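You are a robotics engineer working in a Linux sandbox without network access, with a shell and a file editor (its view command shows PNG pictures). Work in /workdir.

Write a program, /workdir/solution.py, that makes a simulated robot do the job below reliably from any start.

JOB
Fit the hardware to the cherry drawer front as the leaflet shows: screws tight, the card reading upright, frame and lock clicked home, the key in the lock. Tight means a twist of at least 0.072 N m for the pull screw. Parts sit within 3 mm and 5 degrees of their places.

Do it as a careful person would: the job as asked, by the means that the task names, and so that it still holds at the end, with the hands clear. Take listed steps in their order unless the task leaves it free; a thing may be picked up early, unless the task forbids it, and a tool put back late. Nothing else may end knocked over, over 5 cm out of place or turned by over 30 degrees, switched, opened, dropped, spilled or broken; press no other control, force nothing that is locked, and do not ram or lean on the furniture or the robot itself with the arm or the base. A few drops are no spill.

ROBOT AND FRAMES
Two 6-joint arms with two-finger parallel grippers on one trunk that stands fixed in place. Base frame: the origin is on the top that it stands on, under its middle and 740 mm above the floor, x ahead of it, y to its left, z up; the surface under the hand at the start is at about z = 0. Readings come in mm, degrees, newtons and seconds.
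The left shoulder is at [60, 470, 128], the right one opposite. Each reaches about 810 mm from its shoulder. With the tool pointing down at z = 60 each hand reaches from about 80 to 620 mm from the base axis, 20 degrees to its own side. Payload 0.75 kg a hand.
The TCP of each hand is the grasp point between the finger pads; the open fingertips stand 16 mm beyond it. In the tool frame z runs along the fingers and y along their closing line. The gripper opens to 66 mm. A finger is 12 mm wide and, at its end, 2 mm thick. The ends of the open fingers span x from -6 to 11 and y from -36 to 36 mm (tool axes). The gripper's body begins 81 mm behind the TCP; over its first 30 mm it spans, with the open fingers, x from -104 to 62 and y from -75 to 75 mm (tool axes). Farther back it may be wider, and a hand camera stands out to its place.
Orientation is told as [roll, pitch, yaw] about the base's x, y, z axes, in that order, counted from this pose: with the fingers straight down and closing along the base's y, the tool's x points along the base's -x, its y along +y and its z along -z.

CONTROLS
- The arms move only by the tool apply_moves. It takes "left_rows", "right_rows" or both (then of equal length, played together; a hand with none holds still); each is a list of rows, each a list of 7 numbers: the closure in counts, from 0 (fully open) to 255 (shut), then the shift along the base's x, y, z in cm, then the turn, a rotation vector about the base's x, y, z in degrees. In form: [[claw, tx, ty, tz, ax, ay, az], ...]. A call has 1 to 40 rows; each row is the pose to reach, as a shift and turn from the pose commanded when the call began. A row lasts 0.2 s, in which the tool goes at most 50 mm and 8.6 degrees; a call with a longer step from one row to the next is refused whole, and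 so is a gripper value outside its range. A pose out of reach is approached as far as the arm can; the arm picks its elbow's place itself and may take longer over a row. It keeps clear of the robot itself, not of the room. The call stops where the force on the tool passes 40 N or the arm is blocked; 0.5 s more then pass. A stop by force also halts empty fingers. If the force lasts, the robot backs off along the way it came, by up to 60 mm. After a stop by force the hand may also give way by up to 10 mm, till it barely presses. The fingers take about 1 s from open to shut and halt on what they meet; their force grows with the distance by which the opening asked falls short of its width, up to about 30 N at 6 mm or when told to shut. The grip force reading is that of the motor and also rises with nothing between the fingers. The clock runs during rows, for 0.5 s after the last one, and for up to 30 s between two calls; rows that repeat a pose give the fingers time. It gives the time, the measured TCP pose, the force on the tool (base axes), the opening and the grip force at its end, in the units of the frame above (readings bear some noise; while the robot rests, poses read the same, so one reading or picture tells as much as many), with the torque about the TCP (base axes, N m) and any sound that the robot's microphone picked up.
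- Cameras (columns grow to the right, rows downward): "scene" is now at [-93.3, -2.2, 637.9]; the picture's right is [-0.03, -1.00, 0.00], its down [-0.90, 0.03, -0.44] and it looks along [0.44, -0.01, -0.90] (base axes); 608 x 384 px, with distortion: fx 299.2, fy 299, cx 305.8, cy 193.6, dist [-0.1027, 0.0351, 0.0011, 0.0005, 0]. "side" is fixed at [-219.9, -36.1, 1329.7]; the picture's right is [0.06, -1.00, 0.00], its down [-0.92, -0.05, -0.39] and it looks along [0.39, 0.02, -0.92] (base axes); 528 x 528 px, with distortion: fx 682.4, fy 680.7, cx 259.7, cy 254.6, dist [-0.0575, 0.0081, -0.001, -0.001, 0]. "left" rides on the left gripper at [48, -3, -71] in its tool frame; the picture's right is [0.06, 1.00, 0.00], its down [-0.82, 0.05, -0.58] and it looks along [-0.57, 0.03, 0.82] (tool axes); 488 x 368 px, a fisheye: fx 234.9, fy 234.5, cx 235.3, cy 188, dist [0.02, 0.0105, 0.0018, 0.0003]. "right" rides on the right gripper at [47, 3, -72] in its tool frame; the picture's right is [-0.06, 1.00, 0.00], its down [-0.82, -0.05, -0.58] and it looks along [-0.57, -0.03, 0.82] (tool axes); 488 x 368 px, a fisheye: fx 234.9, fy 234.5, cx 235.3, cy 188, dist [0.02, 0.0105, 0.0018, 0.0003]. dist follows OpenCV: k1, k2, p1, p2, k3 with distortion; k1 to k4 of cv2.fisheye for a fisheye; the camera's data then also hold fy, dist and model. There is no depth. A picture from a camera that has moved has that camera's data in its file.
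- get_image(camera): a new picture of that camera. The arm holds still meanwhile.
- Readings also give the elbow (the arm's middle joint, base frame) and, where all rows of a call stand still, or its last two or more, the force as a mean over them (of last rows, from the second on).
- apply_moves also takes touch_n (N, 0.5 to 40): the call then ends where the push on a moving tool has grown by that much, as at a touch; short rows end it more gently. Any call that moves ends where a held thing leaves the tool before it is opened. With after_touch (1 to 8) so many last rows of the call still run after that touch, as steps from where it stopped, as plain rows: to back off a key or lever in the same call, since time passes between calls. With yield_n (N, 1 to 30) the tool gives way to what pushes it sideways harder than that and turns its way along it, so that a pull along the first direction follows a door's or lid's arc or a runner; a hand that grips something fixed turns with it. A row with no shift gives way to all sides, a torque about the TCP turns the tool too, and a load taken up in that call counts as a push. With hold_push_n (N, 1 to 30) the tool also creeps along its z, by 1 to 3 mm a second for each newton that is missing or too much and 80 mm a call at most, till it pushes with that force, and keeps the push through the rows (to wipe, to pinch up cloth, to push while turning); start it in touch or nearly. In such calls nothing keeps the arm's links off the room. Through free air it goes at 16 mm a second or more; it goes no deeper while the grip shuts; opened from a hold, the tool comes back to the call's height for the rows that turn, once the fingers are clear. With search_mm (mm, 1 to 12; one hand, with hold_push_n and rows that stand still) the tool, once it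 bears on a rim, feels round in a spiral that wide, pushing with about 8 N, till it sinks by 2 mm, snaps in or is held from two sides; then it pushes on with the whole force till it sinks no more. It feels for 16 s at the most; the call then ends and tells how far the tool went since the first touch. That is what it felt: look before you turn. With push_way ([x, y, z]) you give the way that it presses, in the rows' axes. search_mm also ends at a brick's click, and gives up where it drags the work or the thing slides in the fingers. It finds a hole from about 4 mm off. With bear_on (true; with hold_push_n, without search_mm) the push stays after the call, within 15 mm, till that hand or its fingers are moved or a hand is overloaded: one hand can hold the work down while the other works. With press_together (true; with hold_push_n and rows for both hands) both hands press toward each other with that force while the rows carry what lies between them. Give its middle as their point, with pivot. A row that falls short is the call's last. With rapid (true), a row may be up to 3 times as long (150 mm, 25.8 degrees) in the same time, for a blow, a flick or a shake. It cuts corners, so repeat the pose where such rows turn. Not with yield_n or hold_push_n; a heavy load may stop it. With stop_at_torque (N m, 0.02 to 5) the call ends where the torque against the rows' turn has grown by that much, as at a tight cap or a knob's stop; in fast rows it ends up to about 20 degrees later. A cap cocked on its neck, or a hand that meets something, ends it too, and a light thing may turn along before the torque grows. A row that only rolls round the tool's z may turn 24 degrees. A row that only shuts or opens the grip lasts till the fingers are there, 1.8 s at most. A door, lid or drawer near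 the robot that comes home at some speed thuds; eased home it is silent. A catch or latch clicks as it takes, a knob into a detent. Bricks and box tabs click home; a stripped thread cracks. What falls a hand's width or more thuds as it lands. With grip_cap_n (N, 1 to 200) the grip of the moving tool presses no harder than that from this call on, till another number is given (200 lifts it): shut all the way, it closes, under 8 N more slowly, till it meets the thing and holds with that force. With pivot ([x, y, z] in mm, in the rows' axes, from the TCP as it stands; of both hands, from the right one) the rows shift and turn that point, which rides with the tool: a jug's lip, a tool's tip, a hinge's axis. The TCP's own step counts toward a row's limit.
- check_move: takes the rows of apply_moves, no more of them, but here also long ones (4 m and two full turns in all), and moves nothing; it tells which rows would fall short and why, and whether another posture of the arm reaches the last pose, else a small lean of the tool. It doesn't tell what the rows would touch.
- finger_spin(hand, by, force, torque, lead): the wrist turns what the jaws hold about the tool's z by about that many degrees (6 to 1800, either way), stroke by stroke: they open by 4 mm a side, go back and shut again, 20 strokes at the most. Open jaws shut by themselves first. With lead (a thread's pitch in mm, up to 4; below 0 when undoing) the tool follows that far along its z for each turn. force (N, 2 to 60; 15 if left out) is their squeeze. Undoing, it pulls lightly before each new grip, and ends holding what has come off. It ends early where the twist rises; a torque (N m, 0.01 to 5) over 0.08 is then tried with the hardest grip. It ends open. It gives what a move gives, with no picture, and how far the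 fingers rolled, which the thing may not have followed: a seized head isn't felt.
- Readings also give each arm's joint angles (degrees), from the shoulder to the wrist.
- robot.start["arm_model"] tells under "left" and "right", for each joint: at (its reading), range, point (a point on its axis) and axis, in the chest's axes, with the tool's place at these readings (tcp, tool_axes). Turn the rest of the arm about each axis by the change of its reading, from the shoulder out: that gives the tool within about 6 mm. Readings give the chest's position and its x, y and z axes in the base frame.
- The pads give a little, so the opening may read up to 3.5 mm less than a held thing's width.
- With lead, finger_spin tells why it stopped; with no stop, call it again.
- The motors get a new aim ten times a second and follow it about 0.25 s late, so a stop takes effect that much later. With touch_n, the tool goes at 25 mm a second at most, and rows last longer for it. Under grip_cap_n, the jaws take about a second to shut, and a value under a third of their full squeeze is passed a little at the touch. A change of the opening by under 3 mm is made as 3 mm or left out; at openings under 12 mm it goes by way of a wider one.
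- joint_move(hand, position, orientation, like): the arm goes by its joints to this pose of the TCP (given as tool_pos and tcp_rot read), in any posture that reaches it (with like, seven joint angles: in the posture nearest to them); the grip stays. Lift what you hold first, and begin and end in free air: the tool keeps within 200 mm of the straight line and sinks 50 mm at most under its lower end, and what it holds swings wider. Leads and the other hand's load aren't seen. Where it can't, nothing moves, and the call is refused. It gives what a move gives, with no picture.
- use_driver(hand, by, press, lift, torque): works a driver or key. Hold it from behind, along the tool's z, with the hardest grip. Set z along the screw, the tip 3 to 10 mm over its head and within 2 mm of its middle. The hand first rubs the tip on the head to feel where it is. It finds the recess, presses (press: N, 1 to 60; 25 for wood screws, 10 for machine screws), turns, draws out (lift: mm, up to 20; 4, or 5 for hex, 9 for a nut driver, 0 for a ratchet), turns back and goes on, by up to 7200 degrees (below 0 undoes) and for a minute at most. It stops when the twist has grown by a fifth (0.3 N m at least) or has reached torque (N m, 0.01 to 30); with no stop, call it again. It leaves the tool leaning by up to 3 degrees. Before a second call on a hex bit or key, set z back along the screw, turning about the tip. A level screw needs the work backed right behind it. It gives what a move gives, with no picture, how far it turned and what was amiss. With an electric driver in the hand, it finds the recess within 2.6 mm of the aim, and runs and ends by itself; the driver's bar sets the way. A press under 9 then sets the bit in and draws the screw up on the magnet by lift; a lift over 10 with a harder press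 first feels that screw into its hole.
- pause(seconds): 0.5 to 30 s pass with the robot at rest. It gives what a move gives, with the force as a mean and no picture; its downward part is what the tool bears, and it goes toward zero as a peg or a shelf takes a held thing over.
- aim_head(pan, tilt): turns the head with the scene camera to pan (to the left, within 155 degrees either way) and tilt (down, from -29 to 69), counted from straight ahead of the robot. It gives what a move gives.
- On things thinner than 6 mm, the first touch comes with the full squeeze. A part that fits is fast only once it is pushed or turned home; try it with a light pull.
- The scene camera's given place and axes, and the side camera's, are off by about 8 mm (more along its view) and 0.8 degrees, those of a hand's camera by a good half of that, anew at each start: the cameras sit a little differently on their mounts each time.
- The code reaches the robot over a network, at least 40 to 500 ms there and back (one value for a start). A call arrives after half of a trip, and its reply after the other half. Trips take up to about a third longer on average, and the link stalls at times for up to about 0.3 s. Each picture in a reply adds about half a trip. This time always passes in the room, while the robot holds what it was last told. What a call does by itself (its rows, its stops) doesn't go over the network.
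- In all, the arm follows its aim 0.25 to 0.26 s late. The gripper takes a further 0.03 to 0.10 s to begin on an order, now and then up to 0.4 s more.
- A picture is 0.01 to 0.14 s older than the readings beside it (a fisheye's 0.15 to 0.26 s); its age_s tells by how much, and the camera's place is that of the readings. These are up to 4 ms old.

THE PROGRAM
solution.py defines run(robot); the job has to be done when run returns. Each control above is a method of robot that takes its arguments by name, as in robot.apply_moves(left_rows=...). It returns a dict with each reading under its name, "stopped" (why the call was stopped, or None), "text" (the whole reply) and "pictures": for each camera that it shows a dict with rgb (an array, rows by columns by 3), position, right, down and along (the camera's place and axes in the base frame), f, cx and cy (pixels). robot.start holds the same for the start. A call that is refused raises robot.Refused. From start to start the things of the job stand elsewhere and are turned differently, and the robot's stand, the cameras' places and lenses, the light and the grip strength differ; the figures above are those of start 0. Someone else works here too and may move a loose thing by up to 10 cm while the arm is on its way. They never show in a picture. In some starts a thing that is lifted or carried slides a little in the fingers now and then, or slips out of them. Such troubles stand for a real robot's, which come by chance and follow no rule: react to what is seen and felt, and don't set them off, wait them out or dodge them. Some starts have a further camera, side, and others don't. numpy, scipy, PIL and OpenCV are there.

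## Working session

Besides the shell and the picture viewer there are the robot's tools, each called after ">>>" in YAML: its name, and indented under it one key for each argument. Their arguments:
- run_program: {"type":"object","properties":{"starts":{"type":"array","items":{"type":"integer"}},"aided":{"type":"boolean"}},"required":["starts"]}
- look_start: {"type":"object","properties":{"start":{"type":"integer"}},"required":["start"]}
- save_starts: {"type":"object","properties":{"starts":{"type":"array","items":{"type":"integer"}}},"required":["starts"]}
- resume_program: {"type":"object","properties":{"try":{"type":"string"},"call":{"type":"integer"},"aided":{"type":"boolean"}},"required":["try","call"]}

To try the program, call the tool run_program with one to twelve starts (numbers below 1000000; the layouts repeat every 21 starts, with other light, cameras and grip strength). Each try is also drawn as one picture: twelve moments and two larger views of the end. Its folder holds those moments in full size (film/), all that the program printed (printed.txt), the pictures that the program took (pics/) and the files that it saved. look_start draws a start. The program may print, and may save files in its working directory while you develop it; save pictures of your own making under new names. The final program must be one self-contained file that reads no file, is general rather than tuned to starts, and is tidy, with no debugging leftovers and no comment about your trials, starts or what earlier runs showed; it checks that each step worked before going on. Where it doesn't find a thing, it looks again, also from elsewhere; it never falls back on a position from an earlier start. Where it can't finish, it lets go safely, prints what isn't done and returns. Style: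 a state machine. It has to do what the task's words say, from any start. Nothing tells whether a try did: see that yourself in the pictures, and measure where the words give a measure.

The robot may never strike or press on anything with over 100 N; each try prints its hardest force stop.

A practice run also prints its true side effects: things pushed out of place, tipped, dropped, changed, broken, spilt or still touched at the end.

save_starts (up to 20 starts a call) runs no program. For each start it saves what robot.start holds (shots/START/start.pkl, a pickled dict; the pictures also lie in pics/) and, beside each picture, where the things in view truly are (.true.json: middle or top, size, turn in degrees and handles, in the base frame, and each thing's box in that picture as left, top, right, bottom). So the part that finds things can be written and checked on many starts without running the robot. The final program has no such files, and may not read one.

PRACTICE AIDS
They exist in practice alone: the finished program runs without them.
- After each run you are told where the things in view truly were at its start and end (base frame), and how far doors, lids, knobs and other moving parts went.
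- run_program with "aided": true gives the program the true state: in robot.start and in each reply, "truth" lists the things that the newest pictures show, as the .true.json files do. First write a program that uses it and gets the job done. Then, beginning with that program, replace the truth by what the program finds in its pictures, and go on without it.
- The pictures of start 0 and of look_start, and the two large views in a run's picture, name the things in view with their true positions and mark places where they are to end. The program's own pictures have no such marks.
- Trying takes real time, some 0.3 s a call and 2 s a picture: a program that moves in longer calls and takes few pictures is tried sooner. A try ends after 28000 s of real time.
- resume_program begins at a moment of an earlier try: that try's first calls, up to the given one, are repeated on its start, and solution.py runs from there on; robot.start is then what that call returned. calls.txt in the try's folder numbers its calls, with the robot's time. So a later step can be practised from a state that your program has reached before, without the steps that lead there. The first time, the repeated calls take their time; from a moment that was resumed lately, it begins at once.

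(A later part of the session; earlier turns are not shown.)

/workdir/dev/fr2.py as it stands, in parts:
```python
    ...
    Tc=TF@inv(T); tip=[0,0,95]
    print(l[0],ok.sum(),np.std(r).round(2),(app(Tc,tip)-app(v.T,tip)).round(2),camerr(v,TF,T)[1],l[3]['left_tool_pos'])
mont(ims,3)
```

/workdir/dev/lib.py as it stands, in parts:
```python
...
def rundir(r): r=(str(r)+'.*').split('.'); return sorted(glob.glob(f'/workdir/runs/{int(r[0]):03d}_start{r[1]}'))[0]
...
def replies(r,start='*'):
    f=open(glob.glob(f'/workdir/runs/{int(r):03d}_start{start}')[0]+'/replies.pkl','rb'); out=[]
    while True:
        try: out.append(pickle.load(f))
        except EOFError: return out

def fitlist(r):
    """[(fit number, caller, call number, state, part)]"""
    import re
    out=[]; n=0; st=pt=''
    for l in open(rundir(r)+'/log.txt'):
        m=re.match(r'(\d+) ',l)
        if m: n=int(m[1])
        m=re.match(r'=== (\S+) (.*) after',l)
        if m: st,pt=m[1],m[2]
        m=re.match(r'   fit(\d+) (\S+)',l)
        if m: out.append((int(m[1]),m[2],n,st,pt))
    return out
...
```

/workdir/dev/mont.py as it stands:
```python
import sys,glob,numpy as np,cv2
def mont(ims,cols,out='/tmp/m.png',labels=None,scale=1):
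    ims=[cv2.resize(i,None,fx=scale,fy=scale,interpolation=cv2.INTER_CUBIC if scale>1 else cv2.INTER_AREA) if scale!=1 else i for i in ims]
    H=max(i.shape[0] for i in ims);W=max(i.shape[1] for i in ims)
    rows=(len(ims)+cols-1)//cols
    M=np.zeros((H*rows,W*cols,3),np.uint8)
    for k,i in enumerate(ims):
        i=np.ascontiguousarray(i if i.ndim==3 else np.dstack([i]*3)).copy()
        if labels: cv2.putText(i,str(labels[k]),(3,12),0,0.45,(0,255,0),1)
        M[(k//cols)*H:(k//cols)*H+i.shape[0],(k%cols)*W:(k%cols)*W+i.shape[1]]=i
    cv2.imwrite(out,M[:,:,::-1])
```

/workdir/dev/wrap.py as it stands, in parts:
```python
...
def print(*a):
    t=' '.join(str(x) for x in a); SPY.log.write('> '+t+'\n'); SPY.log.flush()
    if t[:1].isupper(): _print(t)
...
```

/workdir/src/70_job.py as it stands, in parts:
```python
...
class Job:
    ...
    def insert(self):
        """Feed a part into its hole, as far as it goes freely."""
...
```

>>> run_program:
  starts: [3,5,6,7,8,10,11,12,13,14,16,17]
  aided: true

```text
start 3: the program ran to its end; ended at 416 s after 269 calls; force stops 1, the hardest at 40 N; side effects: hw drivers power is still touched; picture: runs/055_start3/film.png
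truly, at the start (base frame, mm): cherry drawer front middle [288.0, -52.0, 10.0], turned -87.0 degrees; pull backplate middle [198.0, 244.0, 26.0], turned -82.0 degrees; drawer pull middle [313.0, 261.0, 31.0], turned -82.0 degrees; label card middle [312.0, -425.0, 31.0], turned -101.0 degrees; lock ring middle [140.0, 235.0, 26.0], turned -82.0 degrees; drawer key middle [150.0, 176.0, 25.0], turned -82.0 degrees; pull screw middle [343.0, -302.0, 32.0], turned -79.0 degrees; pull screw middle [382.0, -295.0, 32.0], turned -79.0 degrees; card frame middle [259.0, 253.0, 16.0], turned -82.0 degrees; drawer lock middle [131.0, 295.0, 16.0], turned -82.0 degrees; hardware board middle [224.0, 248.0, 14.0], turned -82.0 degrees; electric cross screwdriver middle [467.0, -298.0, 159.0], turned -80.0 degrees; way bar (green end pushed in: it drives in; red: o middle [463.0, -299.0, 108.0], slid to 5.0 (shut -5.0, open 5.0); screw block middle [363.0, -298.0, 15.0], turned -79.0 degrees; electric cross screwdriver shaft middle [468.0, -298.0, 55.0], turned to -0.0 degrees (shut 0.0, open 360.0); cross screwdriver middle [483.0, -380.0, 101.0], turned -80.0 degrees
truly, at the end (base frame, mm): cherry drawer front middle [269.0, -16.0, 10.0], turned 6.0 degrees; pull backplate middle [273.0, -50.0, 20.0], turned 6.0 degrees; drawer pull middle [273.0, -49.0, 37.0], turned 6.0 degrees; label card middle [312.0, -425.0, 31.0], turned -101.0 degrees; lock ring middle [140.0, 235.0, 26.0], turned -82.0 degrees; drawer key middle [150.0, 176.0, 25.0], turned -82.0 degrees; pull screw middle [213.0, -56.0, 19.0], turned -24.0 degrees; pull screw middle [333.0, -43.0, 24.0], turned 110.0 degrees; card frame middle [259.0, 253.0, 16.0], turned -82.0 degrees; drawer lock middle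 [131.0, 295.0, 16.0], turned -82.0 degrees; electric cross screwdriver middle [272.0, -49.0, 215.0], turned 10.0 degrees; way bar (green end pushed in: it drives in; red: o middle [272.0, -57.0, 165.0], slid to 5.0 (shut -5.0, open 5.0); electric cross screwdriver shaft middle [270.0, -57.0, 111.0], turned to -2378.9 degrees (shut 0.0, open 360.0); hardware board middle [224.0, 248.0, 14.0], turned -82.0 degrees; screw block middle [361.0, -298.0, 15.0], turned -79.0 degrees; tool block middle [476.0, -340.0, 35.0], turned -80.0 degrees
truly, parts that move: way bar (green end pushed in: it drives in; red: o slides from -5 (shut) to 5 (open) mm: 5 at the start, 5 to 5 on the way, 5 at the end; electric cross screwdriver shaft turns from 0 (shut) to 360 (open) degrees: -0 at the start, -2378.9 to 0.2 on the way, -2378.9 at the end
TROUBLE aim_bit tightening the right arm was stopped: stopped in row 6 (right hand): the force on the tool passed its limit at 40 N (the 
Truth [277. -48. 226.] [('cross screwdriver', [483.0, -380.0, 101.0], -80.0, 1), ('electric cross screwdriver', [272.0, -49.0, 215.0], 10.0, 5)]

start 5: the program ran to its end; ended at 471 s after 302 calls; force stops 1, the hardest at 40 N; side effects: hw drivers power is still touched; hw drivers power does not stay where it was left; picture: runs/055_start5/film.png
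truly, at the start (base frame, mm): cherry drawer front middle [316.0, -47.0, 10.0], turned -112.0 degrees; pull backplate middle [312.0, 271.0, 26.0], turned -92.0 degrees; drawer pull middle [428.0, 266.0, 31.0], turned -92.0 degrees; label card middle [176.0, -336.0, 31.0], turned -55.0 degrees; lock ring middle [253.0, 273.0, 26.0], turned -92.0 degrees; drawer key middle [252.0, 213.0, 25.0], turned -92.0 degrees; pull screw middle [263.0, -298.0, 32.0], turned -96.0 degrees; pull screw middle [303.0, -302.0, 32.0], turned -96.0 degrees; card frame middle [373.0, 268.0, 16.0], turned -92.0 degrees; drawer lock middle [256.0, 333.0, 16.0], turned -92.0 degrees; electric cross screwdriver middle [444.0, -309.0, 159.0], turned -94.0 degrees; way bar (green end pushed in: it drives in; red: o middle [440.0, -308.0, 108.0], slid to 5.0 (shut -5.0, open 5.0); hardware board middle [338.0, 270.0, 14.0], turned -92.0 degrees; electric cross screwdriver shaft middle [445.0, -309.0, 55.0], turned to -0.0 degrees (shut 0.0, open 360.0); screw block middle [283.0, -300.0, 15.0], turned -96.0 degrees; drawer front leaflet middle [685.0, -48.0, 133.0], turned -84.0 degrees
truly, at the end (base frame, mm): cherry drawer front middle [256.0, -27.0, 10.0], turned 17.0 degrees; pull backplate middle [267.0, -60.0, 20.0], turned 17.0 degrees; drawer pull middle [267.0, -60.0, 36.0], turned 17.0 degrees; label card middle [176.0, -336.0, 31.0], turned -55.0 degrees; lock ring middle [253.0, 273.0, 26.0], turned -92.0 degrees; drawer key middle [252.0, 213.0, 25.0], turned -92.0 degrees; pull screw middle [209.0, -78.0, 19.0], turned 2.0 degrees; pull screw middle [324.0, -42.0, 19.0], turned 158.0 degrees; card frame middle [373.0, 268.0, 16.0], turned -92.0 degrees; drawer lock middle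 [256.0, 333.0, 16.0], turned -92.0 degrees; electric cross screwdriver middle [320.0, -43.0, 257.0], turned 24.0 degrees; way bar (green end pushed in: it drives in; red: o middle [322.0, -45.0, 207.0], slid to 5.0 (shut -5.0, open 5.0); electric cross screwdriver shaft middle [320.0, -38.0, 154.0], turned to -4909.4 degrees (shut 0.0, open 360.0); hardware board middle [338.0, 270.0, 14.0], turned -92.0 degrees; screw block middle [280.0, -302.0, 15.0], turned -96.0 degrees; cross screwdriver middle [439.0, -392.0, 101.0], turned -94.0 degrees
truly, parts that move: way bar (green end pushed in: it drives in; red: o slides from -5 (shut) to 5 (open) mm: 5 at the start, 5 to 5 on the way, 5 at the end; electric cross screwdriver shaft turns from 0 (shut) to 360 (open) degrees: -0 at the start, -4909.4 to -0 on the way, -4909.4 at the end
TROUBLE return_driver tightening the left arm was stopped: stopped in row 12 (left hand): the force on the tool passed its limit at 40 N (the r
Truth [324. -42. 240.] [('cross screwdriver', [439.0, -392.0, 101.0], -94.0, 1), ('electric cross screwdriver', [319.0, -43.0, 257.0], 24.0, 3)]

start 6: the program ran to its end; ended at 540 s after 309 calls; force stops 1, the hardest at 40 N; side effects: hw drivers power is still touched; picture: runs/055_start6/film.png
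truly, at the start (base frame, mm): cherry drawer front middle [234.0, -79.0, 10.0], turned -91.0 degrees; pull backplate middle [330.0, 260.0, 26.0], turned -79.0 degrees; drawer pull middle [444.0, 282.0, 31.0], turned -79.0 degrees; label card middle [273.0, -427.0, 31.0], turned -120.0 degrees; lock ring middle [272.0, 250.0, 26.0], turned -79.0 degrees; drawer key middle [284.0, 191.0, 25.0], turned -79.0 degrees; pull screw middle [209.0, -302.0, 32.0], turned -92.0 degrees; pull screw middle [249.0, -304.0, 32.0], turned -92.0 degrees; card frame middle [390.0, 272.0, 16.0], turned -79.0 degrees; drawer lock middle [261.0, 309.0, 16.0], turned -79.0 degrees; electric cross screwdriver middle [415.0, -219.0, 159.0], turned -61.0 degrees; way bar (green end pushed in: it drives in; red: o middle [411.0, -222.0, 108.0], slid to 5.0 (shut -5.0, open 5.0); electric cross screwdriver shaft middle [415.0, -219.0, 55.0], turned to -0.0 degrees (shut 0.0, open 360.0); cross screwdriver middle [456.0, -291.0, 101.0], turned -61.0 degrees; tool block middle [436.0, -255.0, 35.0], turned -61.0 degrees; hardware board middle [355.0, 265.0, 14.0], turned -79.0 degrees
truly, at the end (base frame, mm): cherry drawer front middle [253.0, -19.0, 10.0], turned 4.0 degrees; pull backplate middle [256.0, -53.0, 20.0], turned 4.0 degrees; drawer pull middle [255.0, -53.0, 36.0], turned 3.0 degrees; label card middle [273.0, -427.0, 31.0], turned -120.0 degrees; lock ring middle [272.0, 250.0, 26.0], turned -79.0 degrees; drawer key middle [284.0, 191.0, 25.0], turned -79.0 degrees; pull screw middle [196.0, -57.0, 19.0], turned -5.0 degrees; pull screw middle [315.0, -49.0, 19.0], turned -171.0 degrees; card frame middle [390.0, 272.0, 16.0], turned -79.0 degrees; drawer lock middle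 [261.0, 309.0, 16.0], turned -79.0 degrees; electric cross screwdriver middle [306.0, -50.0, 261.0], turned 10.0 degrees; way bar (green end pushed in: it drives in; red: o middle [308.0, -52.0, 210.0], slid to 5.0 (shut -5.0, open 5.0); electric cross screwdriver shaft middle [308.0, -44.0, 157.0], turned to -4863.4 degrees (shut 0.0, open 360.0); hardware board middle [355.0, 265.0, 14.0], turned -79.0 degrees; cross screwdriver middle [458.0, -291.0, 101.0], turned -63.0 degrees; tool block middle [440.0, -254.0, 35.0], turned -63.0 degrees
truly, parts that move: way bar (green end pushed in: it drives in; red: o slides from -5 (shut) to 5 (open) mm: 5 at the start, 5 to 5 on the way, 5 at the end; electric cross screwdriver shaft turns from 0 (shut) to 360 (open) degrees: -0 at the start, -4863.4 to -0 on the way, -4863.4 at the end
TROUBLE return_driver tightening the left arm was stopped: stopped in row 13 (left hand): the force on the tool passed its limit at 40 N (the r
Truth [318. -46. 236.] [('cross screwdriver', [458.0, -291.0, 101.0], -63.0, 1), ('electric cross screwdriver', [306.0, -50.0, 261.0], 10.0, 3)]

start 7: the program ran to its end; ended at 581 s after 353 calls; force stops 0; side effects: hw drivers power is still touched; picture: runs/055_start7/film.png
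truly, at the start (base frame, mm): cherry drawer front middle [266.0, -68.0, 10.0], turned -78.0 degrees; pull backplate middle [361.0, 287.0, 26.0], turned -116.0 degrees; drawer pull middle [465.0, 236.0, 31.0], turned -116.0 degrees; label card middle [212.0, -414.0, 31.0], turned -97.0 degrees; lock ring middle [308.0, 314.0, 26.0], turned -116.0 degrees; drawer key middle [282.0, 259.0, 25.0], turned -116.0 degrees; pull screw middle [199.0, -301.0, 32.0], turned -102.0 degrees; pull screw middle [239.0, -309.0, 32.0], turned -102.0 degrees; card frame middle [416.0, 260.0, 16.0], turned -116.0 degrees; drawer lock middle [335.0, 367.0, 16.0], turned -116.0 degrees; hardware board middle [384.0, 276.0, 14.0], turned -116.0 degrees; electric cross screwdriver middle [401.0, -335.0, 159.0], turned -84.0 degrees; way bar (green end pushed in: it drives in; red: o middle [396.0, -336.0, 108.0], slid to 5.0 (shut -5.0, open 5.0); electric cross screwdriver shaft middle [401.0, -335.0, 55.0], turned to -0.0 degrees (shut 0.0, open 360.0); screw block middle [219.0, -305.0, 15.0], turned -102.0 degrees; drawer front leaflet middle [716.0, -13.0, 133.0], turned -92.0 degrees
truly, at the end (base frame, mm): cherry drawer front middle [261.0, -16.0, 10.0], turned 15.0 degrees; pull backplate middle [270.0, -49.0, 20.0], turned 15.0 degrees; drawer pull middle [270.0, -49.0, 36.0], turned 15.0 degrees; label card middle [212.0, -414.0, 31.0], turned -97.0 degrees; lock ring middle [308.0, 314.0, 26.0], turned -116.0 degrees; drawer key middle [282.0, 259.0, 25.0], turned -116.0 degrees; pull screw middle [212.0, -65.0, 19.0], turned 21.0 degrees; pull screw middle [328.0, -33.0, 19.0], turned 157.0 degrees; card frame middle [416.0, 260.0, 16.0], turned -116.0 degrees;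 drawer lock middle [335.0, 367.0, 16.0], turned -116.0 degrees; electric cross screwdriver middle [329.0, -30.0, 224.0], turned 16.0 degrees; way bar (green end pushed in: it drives in; red: o middle [330.0, -37.0, 173.0], slid to 5.0 (shut -5.0, open 5.0); electric cross screwdriver shaft middle [329.0, -33.0, 120.0], turned to -4905.5 degrees (shut 0.0, open 360.0); hardware board middle [384.0, 276.0, 14.0], turned -116.0 degrees; screw block middle [219.0, -304.0, 15.0], turned -100.0 degrees; drawer front leaflet middle [716.0, -13.0, 133.0], turned -92.0 degrees
truly, parts that move: way bar (green end pushed in: it drives in; red: o slides from -5 (shut) to 5 (open) mm: 5 at the start, 5 to 5 on the way, 5 at the end; electric cross screwdriver shaft turns from 0 (shut) to 360 (open) degrees: -0 at the start, -4905.5 to 0.6 on the way, -4905.5 at the end
TROUBLE drive tightening the screw did not run in
Truth [330. -29. 235.] [('cross screwdriver', [410.0, -418.0, 101.0], -84.0, 1), ('electric cross screwdriver', [329.0, -30.0, 224.0], 16.0, 2)]

start 8: the program ran to its end; ended at 894 s after 588 calls; force stops 0; side effects: none; picture: runs/055_start8/film.png
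truly, at the start (base frame, mm): cherry drawer front middle [236.0, -57.0, 10.0], turned -114.0 degrees; pull backplate middle [249.0, 285.0, 26.0], turned -62.0 degrees; drawer pull middle [351.0, 339.0, 31.0], turned -62.0 degrees; label card middle [263.0, -351.0, 31.0], turned -91.0 degrees; lock ring middle [197.0, 257.0, 26.0], turned -62.0 degrees; drawer key middle [226.0, 204.0, 25.0], turned -62.0 degrees; pull screw middle [141.0, -298.0, 32.0], turned -93.0 degrees; pull screw middle [181.0, -300.0, 32.0], turned -93.0 degrees; card frame middle [303.0, 313.0, 16.0], turned -62.0 degrees; drawer lock middle [169.0, 310.0, 16.0], turned -62.0 degrees; hardware board middle [272.0, 297.0, 14.0], turned -62.0 degrees; electric cross screwdriver middle [447.0, -277.0, 159.0], turned -84.0 degrees; way bar (green end pushed in: it drives in; red: o middle [442.0, -277.0, 108.0], slid to 5.0 (shut -5.0, open 5.0); electric cross screwdriver shaft middle [448.0, -277.0, 55.0], turned to -0.0 degrees (shut 0.0, open 360.0); screw block middle [161.0, -299.0, 15.0], turned -93.0 degrees; cross screwdriver middle [457.0, -360.0, 101.0], turned -84.0 degrees
truly, at the end (base frame, mm): cherry drawer front middle [260.0, -6.0, 10.0], turned 0.0 degrees; pull backplate middle [260.0, -40.0, 20.0], turned 0.0 degrees; drawer pull middle [260.0, -40.0, 36.0], turned 0.0 degrees; label card middle [259.0, 26.0, 18.0], turned 1.0 degrees; lock ring middle [374.0, 27.0, 20.0], turned 1.0 degrees; drawer key middle [351.0, 21.0, 26.0], turned -94.0 degrees; pull screw middle [200.0, -41.0, 19.0], turned 44.0 degrees; pull screw middle [320.0, -40.0, 19.0], turned 163.0 degrees; card frame middle [259.0, 26.0, 19.0], turned 0.0 degrees; drawer lock middle [374.0, 27.0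, 16.0], turned 0.0 degrees; cross screwdriver middle [457.0, -360.0, 101.0], turned -84.0 degrees; card rest middle [263.0, -351.0, 15.0], turned -91.0 degrees; electric cross screwdriver middle [451.0, -275.0, 159.0], turned -84.0 degrees; screw block middle [159.0, -302.0, 15.0], turned -94.0 degrees; hardware board middle [272.0, 297.0, 14.0], turned -62.0 degrees; way bar (green end pushed in: it drives in; red: o middle [445.0, -276.0, 109.0], slid to 5.0 (shut -5.0, open 5.0)
truly, parts that move: way bar (green end pushed in: it drives in; red: o slides from -5 (shut) to 5 (open) mm: 5 at the start, 5 to 5 on the way, 5 at the end; electric cross screwdriver shaft turns from 0 (shut) to 360 (open) degrees: -0 at the start, -5870.6 to -0 on the way, -5870.6 at the end

start 10: the program ran to its end; ended at 864 s after 524 calls; force stops 0; side effects: none; picture: runs/055_start10/film.png
truly, at the start (base frame, mm): cherry drawer front middle [231.0, -35.0, 10.0], turned -91.0 degrees; pull backplate middle [351.0, 253.0, 26.0], turned -86.0 degrees; drawer pull middle [467.0, 260.0, 31.0], turned -86.0 degrees; label card middle [228.0, -431.0, 31.0], turned -90.0 degrees; lock ring middle [292.0, 249.0, 26.0], turned -86.0 degrees; drawer key middle [297.0, 189.0, 25.0], turned -86.0 degrees; pull screw middle [231.0, -281.0, 32.0], turned -61.0 degrees; pull screw middle [266.0, -262.0, 32.0], turned -61.0 degrees; card frame middle [412.0, 257.0, 16.0], turned -86.0 degrees; drawer lock middle [288.0, 309.0, 16.0], turned -86.0 degrees; electric cross screwdriver middle [396.0, -262.0, 159.0], turned -87.0 degrees; way bar (green end pushed in: it drives in; red: o middle [391.0, -262.0, 108.0], slid to 5.0 (shut -5.0, open 5.0);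 hardware board middle [377.0, 254.0, 14.0], turned -86.0 degrees; electric cross screwdriver shaft middle [397.0, -262.0, 55.0], turned to -0.0 degrees (shut 0.0, open 360.0); screw block middle [248.0, -272.0, 15.0], turned -61.0 degrees; cross screwdriver middle [401.0, -345.0, 101.0], turned -87.0 degrees
truly, at the end (base frame, mm): cherry drawer front middle [251.0, -4.0, 10.0], turned -6.0 degrees; pull backplate middle [248.0, -38.0, 20.0], turned -6.0 degrees; drawer pull middle [248.0, -38.0, 36.0], turned -6.0 degrees; label card middle [255.0, 28.0, 18.0], turned -6.0 degrees; lock ring middle [368.0, 17.0, 20.0], turned -6.0 degrees; drawer key middle [369.0, 17.0, 31.0], turned -5.0 degrees; pull screw middle [188.0, -32.0, 19.0], turned 11.0 degrees; pull screw middle [308.0, -44.0, 19.0], turned 165.0 degrees; card frame middle [254.0, 28.0, 19.0], turned -6.0 degrees; drawer lock middle [369.0, 17.0, 16.0], turned -6.0 degrees; cross screwdriver middle [399.0, -346.0, 101.0], turned -87.0 degrees; card rest middle [228.0, -431.0, 15.0], turned -90.0 degrees; electric cross screwdriver middle [394.0, -264.0, 159.0], turned -88.0 degrees; way bar (green end pushed in: it drives in; red: o middle [390.0, -263.0, 108.0], slid to 5.0 (shut -5.0, open 5.0); screw block middle [247.0, -272.0, 15.0], turned -63.0 degrees; tool block middle [399.0, -304.0, 35.0], turned -87.0 degrees
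truly, parts that move: way bar (green end pushed in: it drives in; red: o slides from -5 (shut) to 5 (open) mm: 5 at the start, 5 to 5 on the way, 5 at the end; electric cross screwdriver shaft turns from 0 (shut) to 360 (open) degrees: -0 at the start, -4876.2 to -0 on the way, -4876.1 at the end

start 11: the program ran to its end; ended at 890 s after 558 calls; force stops 0; side effects: none; picture: runs/055_start11/film.png
truly, at the start (base frame, mm): cherry drawer front middle [279.0, -53.0, 10.0], turned -101.0 degrees; pull backplate middle [257.0, 250.0, 26.0], turned -87.0 degrees; drawer pull middle [372.0, 257.0, 31.0], turned -87.0 degrees; label card middle [267.0, -390.0, 31.0], turned -66.0 degrees; lock ring middle [198.0, 246.0, 26.0], turned -87.0 degrees; drawer key middle [202.0, 186.0, 25.0], turned -87.0 degrees; pull screw middle [299.0, -278.0, 32.0], turned -99.0 degrees; pull screw middle [339.0, -284.0, 32.0], turned -99.0 degrees; card frame middle [318.0, 253.0, 16.0], turned -87.0 degrees; drawer lock middle [194.0, 306.0, 16.0], turned -87.0 degrees; electric cross screwdriver middle [483.0, -265.0, 159.0], turned -86.0 degrees; hardware board middle [283.0, 251.0, 14.0], turned -87.0 degrees; way bar (green end pushed in: it drives in; red: o middle [478.0, -265.0, 108.0], slid to 5.0 (shut -5.0, open 5.0); screw block middle [319.0, -281.0, 15.0], turned -99.0 degrees; cross screwdriver middle [490.0, -348.0, 101.0], turned -86.0 degrees; tool block middle [487.0, -307.0, 35.0], turned -86.0 degrees
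truly, at the end (base frame, mm): cherry drawer front middle [267.0, -11.0, 10.0], turned 1.0 degrees; pull backplate middle [268.0, -46.0, 20.0], turned 1.0 degrees; drawer pull middle [267.0, -45.0, 36.0], turned 1.0 degrees; label card middle [267.0, 21.0, 18.0], turned 1.0 degrees; lock ring middle [381.0, 23.0, 20.0], turned 1.0 degrees; drawer key middle [381.0, 23.0, 31.0], turned 1.0 degrees; pull screw middle [208.0, -46.0, 19.0], turned 12.0 degrees; pull screw middle [328.0, -44.0, 19.0], turned 134.0 degrees; card frame middle [266.0, 21.0, 19.0], turned 1.0 degrees; drawer lock middle [381.0, 23.0, 16.0], turned 1.0 degrees; card rest middle [267.0, -390.0, 15.0], turned -66.0 degrees; cross screwdriver middle [491.0, -347.0, 101.0], turned -85.0 degrees; screw block middle [315.0, -282.0, 15.0], turned -99.0 degrees; electric cross screwdriver middle [480.0, -266.0, 159.0], turned -87.0 degrees; hardware board middle [282.0, 252.0, 14.0], turned -87.0 degrees; way bar (green end pushed in: it drives in; red: o middle [476.0, -265.0, 108.0], slid to 5.0 (shut -5.0, open 5.0)
truly, parts that move: way bar (green end pushed in: it drives in; red: o slides from -5 (shut) to 5 (open) mm: 5 at the start, 5 to 5 on the way, 5 at the end; electric cross screwdriver shaft turns from 0 (shut) to 360 (open) degrees: -0 at the start, -4859.6 to -0 on the way, -4858.4 at the end

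start 12: the program ran to its end; ended at 632 s after 396 calls; force stops 0; side effects: hw drivers power is still touched; picture: runs/055_start12/film.png
truly, at the start (base frame, mm): cherry drawer front middle [239.0, -56.0, 10.0], turned -85.0 degrees; pull backplate middle [195.0, 247.0, 26.0], turned -94.0 degrees; drawer pull middle [310.0, 238.0, 31.0], turned -94.0 degrees; label card middle [293.0, -418.0, 31.0], turned -56.0 degrees; lock ring middle [136.0, 252.0, 26.0], turned -94.0 degrees; drawer key middle [132.0, 192.0, 25.0], turned -94.0 degrees; pull screw middle [267.0, -302.0, 32.0], turned -95.0 degrees; pull screw middle [307.0, -305.0, 32.0], turned -95.0 degrees; card frame middle [255.0, 243.0, 16.0], turned -94.0 degrees; drawer lock middle [140.0, 311.0, 16.0], turned -94.0 degrees; electric cross screwdriver middle [418.0, -221.0, 159.0], turned -60.0 degrees; way bar (green end pushed in: it drives in; red: o middle [414.0, -224.0, 108.0], slid to 5.0 (shut -5.0, open 5.0); electric cross screwdriver shaft middle [419.0, -221.0, 55.0], turned to -0.0 degrees (shut 0.0, open 360.0); hardware board middle [220.0, 245.0, 14.0], turned -94.0 degrees; cross screwdriver middle [461.0, -293.0, 101.0], turned -60.0 degrees; tool block middle [440.0, -257.0, 35.0], turned -60.0 degrees
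truly, at the end (base frame, mm): cherry drawer front middle [264.0, -13.0, 10.0], turned 1.0 degrees; pull backplate middle [264.0, -46.0, 20.0], turned 0.0 degrees; drawer pull middle [264.0, -46.0, 36.0], turned 1.0 degrees; label card middle [293.0, -418.0, 31.0], turned -56.0 degrees; lock ring middle [136.0, 252.0, 26.0], turned -94.0 degrees; drawer key middle [132.0, 192.0, 25.0], turned -94.0 degrees; pull screw middle [204.0, -47.0, 19.0], turned 22.0 degrees; pull screw middle [324.0, -46.0, 19.0], turned 151.0 degrees; card frame middle [255.0, 243.0, 16.0], turned -94.0 degrees; drawer lock middle [140.0, 311.0, 16.0], turned -94.0 degrees; electric cross screwdriver middle [324.0, -48.0, 231.0], turned 6.0 degrees; way bar (green end pushed in: it drives in; red: o middle [325.0, -53.0, 180.0], slid to 5.0 (shut -5.0, open 5.0); electric cross screwdriver shaft middle [324.0, -48.0, 127.0], turned to -4812.2 degrees (shut 0.0, open 360.0); hardware board middle [220.0, 245.0, 14.0], turned -94.0 degrees; tool block middle [440.0, -257.0, 35.0], turned -60.0 degrees; cross screwdriver middle [461.0, -293.0, 101.0], turned -60.0 degrees
truly, parts that move: way bar (green end pushed in: it drives in; red: o slides from -5 (shut) to 5 (open) mm: 5 at the start, 5 to 5 on the way, 5 at the end; electric cross screwdriver shaft turns from 0 (shut) to 360 (open) degrees: -0 at the start, -4812.2 to 0.1 on the way, -4812.2 at the end
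TROUBLE drive tightening the screw did not run in
Truth [324. -42. 240.] [('cross screwdriver', [461.0, -293.0, 101.0], -60.0, 1), ('electric cross screwdriver', [324.0, -48.0, 231.0], 6.0, 1)]

start 13: the program ran to its end; ended at 170 s after 94 calls; force stops 1, the hardest at 40 N; side effects: hw pull is still touched; picture: runs/055_start13/film.png
truly, at the start (base frame, mm): cherry drawer front middle [312.0, -45.0, 10.0], turned -84.0 degrees; pull backplate middle [271.0, 285.0, 26.0], turned -67.0 degrees; drawer pull middle [378.0, 329.0, 31.0], turned -67.0 degrees; label card middle [229.0, -419.0, 31.0], turned -67.0 degrees; lock ring middle [216.0, 262.0, 26.0], turned -67.0 degrees; drawer key middle [240.0, 207.0, 25.0], turned -67.0 degrees; pull screw middle [160.0, -303.0, 32.0], turned -64.0 degrees; pull screw middle [196.0, -286.0, 32.0], turned -64.0 degrees; card frame middle [327.0, 308.0, 16.0], turned -67.0 degrees; drawer lock middle [193.0, 318.0, 16.0], turned -67.0 degrees; electric cross screwdriver middle [388.0, -331.0, 159.0], turned -87.0 degrees; way bar (green end pushed in: it drives in; red: o middle [383.0, -331.0, 108.0], slid to 5.0 (shut -5.0, open 5.0); electric cross screwdriver shaft middle [388.0, -331.0, 55.0], turned to -0.0 degrees (shut 0.0, open 360.0); hardware board middle [295.0, 295.0, 14.0], turned -67.0 degrees; screw block middle [178.0, -294.0, 15.0], turned -64.0 degrees; tool block middle [391.0, -373.0, 35.0], turned -87.0 degrees
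truly, at the end (base frame, mm): cherry drawer front middle [282.0, -21.0, 10.0], turned 8.0 degrees; pull backplate middle [287.0, -54.0, 21.0], turned 8.0 degrees; drawer pull middle [287.0, -53.0, 48.0], turned 10.0 degrees; label card middle [229.0, -419.0, 31.0], turned -67.0 degrees; lock ring middle [216.0, 262.0, 26.0], turned -67.0 degrees; drawer key middle [240.0, 207.0, 25.0], turned -67.0 degrees; pull screw middle [160.0, -303.0, 32.0], turned -64.0 degrees; pull screw middle [196.0, -286.0, 32.0], turned -64.0 degrees; card frame middle [327.0, 308.0, 16.0], turned -67.0 degrees; drawer lock middle [193.0, 318.0, 16.0], turned -67.0 degrees; cross screwdriver middle [393.0, -414.0, 101.0], turned -87.0 degrees; electric cross screwdriver middle [388.0, -331.0, 159.0], turned -87.0 degrees; way bar (green end pushed in: it drives in; red: o middle [383.0, -331.0, 108.0], slid to 5.0 (shut -5.0, open 5.0); screw block middle [178.0, -294.0, 15.0], turned -64.0 degrees; card rest middle [229.0, -419.0, 15.0], turned -67.0 degrees; tool block middle [391.0, -373.0, 35.0], turned -87.0 degrees
truly, parts that move: way bar (green end pushed in: it drives in; red: o slides from -5 (shut) to 5 (open) mm: 5 at the start, 5 to 5 on the way, 5 at the end; electric cross screwdriver shaft turns from 0 (shut) to 360 (open) degrees: -0 at the start, -0 to -0 on the way, -0 at the end
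TROUBLE insert pull the left arm was stopped: stopped in row 4 (left hand): the force on the tool passed its limit at 40 N (the re
Truth [283. -53.  68.] [('drawer pull', [287.0, -53.0, 48.0], 10.0, 1)]

start 14: the program ran to its end; ended at 1028 s after 598 calls; force stops 0; side effects: none; picture: runs/055_start14/film.png
truly, at the start (base frame, mm): cherry drawer front middle [282.0, -64.0, 10.0], turned -76.0 degrees; pull backplate middle [320.0, 289.0, 26.0], turned -73.0 degrees; drawer pull middle [431.0, 324.0, 31.0], turned -73.0 degrees; label card middle [196.0, -357.0, 31.0], turned -91.0 degrees; lock ring middle [264.0, 271.0, 26.0], turned -73.0 degrees; drawer key middle [283.0, 214.0, 25.0], turned -73.0 degrees; pull screw middle [299.0, -308.0, 32.0], turned -75.0 degrees; pull screw middle [337.0, -298.0, 32.0], turned -75.0 degrees; card frame middle [378.0, 307.0, 16.0], turned -73.0 degrees; drawer lock middle [246.0, 328.0, 16.0], turned -73.0 degrees; hardware board middle [345.0, 297.0, 14.0], turned -73.0 degrees; electric cross screwdriver middle [484.0, -274.0, 159.0], turned -56.0 degrees; way bar (green end pushed in: it drives in; red: o middle [480.0, -276.0, 108.0], slid to 5.0 (shut -5.0, open 5.0); screw block middle [318.0, -303.0, 15.0], turned -75.0 degrees; electric cross screwdriver shaft middle [484.0, -273.0, 55.0], turned to -0.0 degrees (shut 0.0, open 360.0); card rest middle [196.0, -357.0, 15.0], turned -91.0 degrees
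truly, at the end (base frame, mm): cherry drawer front middle [278.0, -25.0, 10.0], turned 9.0 degrees; pull backplate middle [283.0, -59.0, 20.0], turned 9.0 degrees; drawer pull middle [283.0, -59.0, 36.0], turned 9.0 degrees; label card middle [274.0, 7.0, 18.0], turned 9.0 degrees; lock ring middle [387.0, 24.0, 20.0], turned 8.0 degrees; drawer key middle [387.0, 23.0, 31.0], turned 9.0 degrees; pull screw middle [224.0, -68.0, 19.0], turned 61.0 degrees; pull screw middle [343.0, -50.0, 19.0], turned 176.0 degrees; card frame middle [273.0, 6.0, 19.0], turned 9.0 degrees; drawer lock middle [387.0, 24.0, 16.0], turned 9.0 degrees; card rest middle [196.0, -357.0, 15.0], turned -91.0 degrees; screw block middle [316.0, -304.0, 15.0], turned -76.0 degrees; electric cross screwdriver middle [484.0, -277.0, 159.0], turned -56.0 degrees; hardware board middle [344.0, 298.0, 14.0], turned -73.0 degrees; way bar (green end pushed in: it drives in; red: o middle [480.0, -278.0, 108.0], slid to 5.0 (shut -5.0, open 5.0); cross screwdriver middle [532.0, -342.0, 101.0], turned -55.0 degrees
truly, parts that move: way bar (green end pushed in: it drives in; red: o slides from -5 (shut) to 5 (open) mm: 5 at the start, 5 to 5 on the way, 5 at the end; electric cross screwdriver shaft turns from 0 (shut) to 360 (open) degrees: -0 at the start, -4789.5 to 0.1 on the way, -4789.3 at the end

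start 16: the program ran to its end; ended at 524 s after 312 calls; force stops 1, the hardest at 40 N; side effects: hw drivers power is still touched; picture: runs/055_start16/film.png
truly, at the start (base frame, mm): cherry drawer front middle [245.0, -76.0, 10.0], turned -92.0 degrees; pull backplate middle [297.0, 247.0, 26.0], turned -90.0 degrees; drawer pull middle [413.0, 247.0, 31.0], turned -90.0 degrees; label card middle [278.0, -397.0, 31.0], turned -105.0 degrees; lock ring middle [238.0, 247.0, 26.0], turned -90.0 degrees; drawer key middle [239.0, 187.0, 25.0], turned -90.0 degrees; pull screw middle [190.0, -298.0, 32.0], turned -101.0 degrees; pull screw middle [229.0, -305.0, 32.0], turned -101.0 degrees; card frame middle [358.0, 247.0, 16.0], turned -90.0 degrees; drawer lock middle [238.0, 307.0, 16.0], turned -90.0 degrees; electric cross screwdriver middle [382.0, -324.0, 159.0], turned -96.0 degrees; way bar (green end pushed in: it drives in; red: o middle [378.0, -323.0, 108.0], slid to 5.0 (shut -5.0, open 5.0); hardware board middle [323.0, 247.0, 14.0], turned -90.0 degrees; electric cross screwdriver shaft middle [383.0, -324.0, 55.0], turned to -0.0 degrees (shut 0.0, open 360.0); screw block middle [209.0, -301.0, 15.0], turned -101.0 degrees; cross screwdriver middle [374.0, -407.0, 101.0], turned -96.0 degrees
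truly, at the end (base frame, mm): cherry drawer front middle [270.0, -22.0, 10.0], turned 17.0 degrees; pull backplate middle [280.0, -54.0, 20.0], turned 17.0 degrees; drawer pull middle [280.0, -54.0, 36.0], turned 17.0 degrees; label card middle [278.0, -397.0, 31.0], turned -105.0 degrees; lock ring middle [238.0, 247.0, 26.0], turned -90.0 degrees; drawer key middle [239.0, 187.0, 25.0], turned -90.0 degrees; pull screw middle [222.0, -72.0, 19.0], turned -23.0 degrees; pull screw middle [337.0, -37.0, 19.0], turned 168.0 degrees; card frame middle [358.0, 247.0, 16.0], turned -90.0 degrees; drawer lock middle [238.0, 307.0, 16.0], turned -90.0 degrees; electric cross screwdriver middle [329.0, -39.0, 259.0], turned 21.0 degrees; way bar (green end pushed in: it drives in; red: o middle [332.0, -41.0, 209.0], slid to 5.0 (shut -5.0, open 5.0); electric cross screwdriver shaft middle [331.0, -33.0, 155.0], turned to -4805.9 degrees (shut 0.0, open 360.0); hardware board middle [323.0, 247.0, 14.0], turned -90.0 degrees; screw block middle [207.0, -303.0, 15.0], turned -100.0 degrees; cross screwdriver middle [374.0, -407.0, 101.0], turned -96.0 degrees
truly, parts that move: way bar (green end pushed in: it drives in; red: o slides from -5 (shut) to 5 (open) mm: 5 at the start, 5 to 5 on the way, 5 at the end; electric cross screwdriver shaft turns from 0 (shut) to 360 (open) degrees: -0 at the start, -4805.9 to -0 on the way, -4805.9 at the end
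TROUBLE return_driver tightening the left arm was stopped: stopped in row 13 (left hand): the force on the tool passed its limit at 40 N (the r
Truth [340. -34. 237.] [('cross screwdriver', [374.0, -407.0, 101.0], -96.0, 1), ('electric cross screwdriver', [329.0, -39.0, 259.0], 21.0, 3)]

start 17: the program ran to its end; ended at 976 s after 550 calls; force stops 0; side effects: none; picture: runs/055_start17/film.png
truly, at the start (base frame, mm): cherry drawer front middle [252.0, -66.0, 10.0], turned -87.0 degrees; pull backplate middle [338.0, 261.0, 26.0], turned -103.0 degrees; drawer pull middle [451.0, 235.0, 31.0], turned -103.0 degrees; label card middle [330.0, -353.0, 31.0], turned -84.0 degrees; lock ring middle [280.0, 274.0, 26.0], turned -103.0 degrees; drawer key middle [268.0, 215.0, 25.0], turned -103.0 degrees; pull screw middle [199.0, -305.0, 32.0], turned -100.0 degrees; pull screw middle [238.0, -312.0, 32.0], turned -100.0 degrees; card frame middle [397.0, 247.0, 16.0], turned -103.0 degrees; drawer lock middle [294.0, 332.0, 16.0], turned -103.0 degrees; electric cross screwdriver middle [503.0, -301.0, 159.0], turned -125.0 degrees; hardware board middle [363.0, 255.0, 14.0], turned -103.0 degrees; way bar (green end pushed in: it drives in; red: o middle [500.0, -298.0, 108.0], slid to 5.0 (shut -5.0, open 5.0); electric cross screwdriver shaft middle [504.0, -301.0, 55.0], turned to -0.0 degrees (shut 0.0, open 360.0); cross screwdriver middle [457.0, -370.0, 101.0], turned -125.0 degrees; screw block middle [219.0, -308.0, 15.0], turned -100.0 degrees
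truly, at the end (base frame, mm): cherry drawer front middle [276.0, -18.0, 10.0], turned 4.0 degrees; pull backplate middle [278.0, -52.0, 20.0], turned 4.0 degrees; drawer pull middle [279.0, -52.0, 36.0], turned 4.0 degrees; label card middle [275.0, 14.0, 19.0], turned 4.0 degrees; lock ring middle [389.0, 21.0, 20.0], turned 0.0 degrees; drawer key middle [389.0, 21.0, 31.0], turned 3.0 degrees; pull screw middle [219.0, -56.0, 19.0], turned -14.0 degrees; pull screw middle [338.0, -48.0, 19.0], turned 159.0 degrees; card frame middle [404.0, 219.0, 23.0], turned -89.0 degrees; drawer lock middle [389.0, 21.0, 16.0], turned 3.0 degrees; cross screwdriver middle [457.0, -370.0, 101.0], turned -125.0 degrees; card rest middle [330.0, -353.0, 15.0], turned -84.0 degrees; screw block middle [216.0, -310.0, 15.0], turned -100.0 degrees; electric cross screwdriver middle [504.0, -304.0, 159.0], turned -121.0 degrees; way bar (green end pushed in: it drives in; red: o middle [500.0, -300.0, 109.0], slid to 5.0 (shut -5.0, open 5.0); hardware board middle [363.0, 255.0, 14.0], turned -104.0 degrees
truly, parts that move: way bar (green end pushed in: it drives in; red: o slides from -5 (shut) to 5 (open) mm: 5 at the start, 5 to 5 on the way, 5 at the end; electric cross screwdriver shaft turns from 0 (shut) to 360 (open) degrees: -0 at the start, -6019.6 to 1.5 on the way, -6019.6 at the end
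TROUBLE carry frame the left arm was stopped: stopped in row 8 (left hand): the held thing left the tool; the commanded pose is no
Truth [372. 188.  96.] [('card frame', [405.0, 218.0, 23.0], -88.0, 3)]
```

```bash
cd /workdir; for s in 5 6 16; do python3 dev/lg.py 55 start=$s part=return_driver all=1 w=330 | head -4; done; python3 - <<'E'
import sys; sys.path.insert(0,'dev')
from lib import *
for s in (5,6,16,10,11,14,8,17):
    R=replies(55,s); n=[int(l.split('call ')[1].split()[0]) for l in open(rundir(f'55.{s}')+'/log.txt') if l.startswith('=== return_driver')][0]
    for m,k,kw,o in R:
        if m in(n,n+1) and (m==n or s in(5,6,16)): print(s,m,'L',o['left_tool_pos'],o['left_tcp_rot'],o['left_elbow'],'R',o['right_tool_pos'],o['right_tcp_rot'],o['right_contact_force'],o['left_contact_force'])
E
ls runs/055_start5/film | head -20
```

```text
##### s/055_start5
=== return_driver tightening @298 t=466.4
299 468.4 mv [] l [346.0 124.5 105.2] [1.7 -26.0 -103.2] F[9.2 -7.4 0.3] w65.7 g0.0
300 471.3 mv [] l [283.2 144.7 231.9] [-0.6 1.8 -97.4] F[5.8 -8.4 5.9] w65.7 g0.1 stopped in row 12 (left hand): the force on the tool passed its limit at 40 N (the readings are from after the stop) (hand on the other arm); the commanded pose is now the measured one ['stops so far: 1 the hardest at 40 N' 'stopped in row 12 (left
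##### s/055_start6
=== return_driver tightening @305 t=533.1
306 535.3 mv [] l [355.6 126.3 96.7] [-2.1 -29.1 -110.7] F[9.5 -7.3 0.1] w65.9 g0.1
307 538.6 mv [] l [273.3 142.4 247.3] [-3.4 0.4 -106.5] F[4.1 -7.7 5.9] w65.9 g0.1 stopped in row 13 (left hand): the force on the tool passed its limit at 40 N (the readings are from after the stop) (hand on the other arm); the commanded pose is now the measured one ['stops so far: 1 the hardest at 40 N' 'stopped in row 13 (lef
##### /055_start16
=== return_driver tightening @308 t=517.7
309 519.8 mv [] l [353.9 138.1 102.5] [-2.9 -31.0 -97.2] F[2.4 -1.4 -3.4] w65.8 g0.1
310 523.1 mv [] l [267.3 153.5 253.9] [-1.3 -1.0 -92.3] F[0.9 -1.7 3.4] w65.8 g0.1 stopped in row 13 (left hand): the force on the tool passed its limit at 40 N (the readings are from after the stop) (hand on the other arm); the commanded pose is now the measured one ['stops so far: 1 the hardest at 40 N' 'stopped in row 13 (lef
5 298 L [347.5, 45.6, 65.3] [1.9, -26.2, -102.9] [181.1, 334.9, 373.8] R [324.4, -41.5, 239.6] [2.8, -0.7, 106.2] [-13.5, -20.5, -16.0] [-0.2, 0.2, 0.8]
5 299 L [346.0, 124.5, 105.2] [1.7, -26.0, -103.2] [153.0, 389.9, 408.0] R [324.8, -41.2, 241.3] [2.6, -0.9, 106.2] [5.8, 8.7, 4.8] [9.2, -7.4, 0.3]
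6 305 L [356.8, 47.7, 61.8] [-1.9, -29.5, -110.0] [201.9, 329.0, 358.9] R [317.6, -46.2, 235.7] [-0.5, 0.6, 97.1] [-3.3, -5.1, -8.2] [0.7, -1.0, -0.4]
6 306 L [355.6, 126.3, 96.7] [-2.1, -29.1, -110.7] [179.1, 379.9, 395.1] R [317.6, -46.1, 236.0] [-0.5, 0.6, 97.1] [-1.5, -2.9, -5.5] [9.5, -7.3, 0.1]
16 308 L [354.1, 57.9, 66.0] [-2.7, -31.2, -97.4] [187.0, 345.0, 377.0] R [340.3, -34.4, 237.0] [-0.3, 1.5, 108.6] [5.4, 7.2, 0.4] [-1.0, 1.0, 0.0]
16 309 L [353.9, 138.1, 102.5] [-2.9, -31.0, -97.2] [159.9, 397.1, 407.9] R [340.4, -33.7, 232.2] [0.0, 1.9, 108.6] [7.2, 11.4, 2.6] [2.4, -1.4, -3.4]
10 258 L [365.0, 37.6, 66.1] [-2.0, -30.4, -119.4] [218.0, 318.1, 341.0] R [307.0, -36.6, 237.1] [-1.1, 0.5, 86.6] [-5.2, -7.4, -6.5] [0.9, -0.8, -0.4]
11 292 L [373.4, 36.1, 62.6] [0.1, -27.7, -116.3] [214.1, 317.1, 344.1] R [329.0, -42.1, 239.2] [-1.2, 0.6, 92.8] [-13.6, -23.0, -16.6] [0.1, 0.2, 0.6]
14 292 L [373.4, 34.8, 63.7] [1.8, -27.4, -109.8] [204.0, 321.9, 353.9] R [341.4, -41.0, 243.7] [-2.0, -0.3, 98.8] [4.8, 5.5, 3.9] [-0.4, 0.2, 0.5]
8 322 L [359.7, 39.3, 62.9] [1.9, -29.0, -117.4] [203.8, 324.2, 355.1] R [318.0, -32.3, 245.1] [0.1, -2.8, 91.8] [-11.6, -19.3, -15.2] [1.7, -0.6, 0.2]
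17 306 L [376.2, 37.6, 69.9] [0.0, -31.9, -110.5] [210.9, 327.0, 352.0] R [335.6, -38.2, 240.3] [-2.0, 0.3, 95.5] [-12.6, -22.3, -16.5] [-0.6, -0.1, 0.7]
00_0s.png
01_23s.png
02_51s.png
03_82s.png
04_108s.png
05_136s.png
06_171s.png
07_219s.png
08_274s.png
09_324s.png
10_410s.png
11_471s.png
```

```bash
cd /workdir && python3 dev/lg.py 55 start=3 from=244 all=1 w=420 | cut -c1-420 | tail -32
```

```text
##### s/055_start3
 321:.89 322:.84> bit [-57.5 -35.2 48.2 ] [-0.3 -0.9]
245 386.2 mv [] r [219.5 -59.3 208.2] [-0.7 4.7 100.0] F[2.6 6.7 1.5] w41.6 g24.9
246 388.2 mv [] r [220.5 -58.8 204.7] [-0.7 4.6 100.1] F[1.0 5.6 0.0] w41.6 g25.0
247 390.0 mv [] r [220.0 -58.9 203.2] [-0.7 4.6 100.1] F[1.0 4.5 -1.9] w41.6 g25.0
248 391.6 mv [] r [219.6 -58.8 203.2] [-0.7 4.6 100.1] F[1.1 1.2 -2.9] w41.6 g24.8
 323:.91 324:.89> bit [-60.2 -33.9 38.6] [ 0.2 -0.1 ]
=== drive tightening @249 t=391.6
250 393.7 mv [] r [220.3 -59.7 197.8] [-0.6 4.7 100.1] F[-1.5 -3.3 -5.6] w41.6 g24.7
251 395.5 mv [] r [220.1 -59.1 196.0] [-0.7 4.6 100.1] F[2.7 5.5 0.5] w41.6 g25.3
252 397.5 mv [] r [220.1 -58.7 194.9] [-0.7 4.7 100.0] F[-0.5 -6.1 7.9] w41.6 g24.5
 325:.90 326:.89> bit [-60.1 -34.0 30.1] [ 0.3 -0.0]
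254 399.6 mv [] r [220.4 -58.4 193.6] [-0.6 4.7 99.9] F[2.1 5.2 11.1] w41.6 g25.1
 327:.89 328:.88> bit [-60.0 -33.7 28.7] [ 0.4 -0.0]
256 401.7 mv [] r [221.0 -58.8 192.7] [-0.4 4.5 99.6] F[1.5 8.8 13.8] w41.6 g24.5
 329:.89 330:.93> bit [-60.0 -33.7 27.7] [ 0.7 -0.2]
258 403.8 mv [] r [221.0 -58.7 191.6] [-0.4 4.2 99.5] F[1.9 2.3 9.2] w41.6 g25.0
 331:.90 332:.86> bit [-59.8 -32.9 26.7] [ 0.6 -0.4]
260 405.9 mv [] r [222.0 -59.1 190.6] [0.0 3.8 100.4] F[1.2 2.4 11.1] w41.6 g24.7
 333:.88 334:.82> bit [-59.6 -32.5 26.0] [ 0.9 -0.8 ]
262 408.0 mv [] r [222.0 -58.6 190.3] [-0.2 3.1 100.6] F[4.5 10.2 16.3] w41.6 g25.1 ['heard: click']
 335:.91 336:.76> bit [-58.8 -30.1 25.9] [ 0.8 -1.5 ]
264 410.1 mv [] r [222.1 -56.7 194.1] [-0.2 2.6 100.8] F[-0.7 -2.2 -12.2] w41.6 g25.3
265 412.5 mv [] r [222.5 -56.8 205.3] [-0.3 2.4 100.6] F[4.4 11.2 -0.1] w41.6 g24.0
266 414.3 mv [] r [218.6 -59.1 239.6] [-1.0 4.6 100.3] F[-4.0 -10.2 -10.3] w41.6 g25.2
=== aim_bit tightening @266 t=414.3
267 415.9 mv [] r [277.2 -48.4 225.9] [1.1 6.5 101.3] F[16.1 27.0 7.3] w41.6 g24.7 stopped in row 6 (right hand): the force on the tool passed its limit at 40 N (the readings are from after the stop); the commanded pose is now the measured one ['stops so far: 1 the hardest at 40 N' 'stopped in row 6 (right hand): the force on the tool passed its limit at 40 N (the readings are from after the stop); the commanded pose
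> TROUBLE aim_bit tightening the right arm was stopped: stopped in row 6 (right hand): the force on the tool passed its limit at 40 N (the
 337:.41> Truth [277. -48. 226.] [('cross screwdriver' [483.0 -380.0 101.0] -80.0 1) ('electric cross screwdriver' [272.0 -49.0 215.0] 10.0 5)]
real 626 s
```

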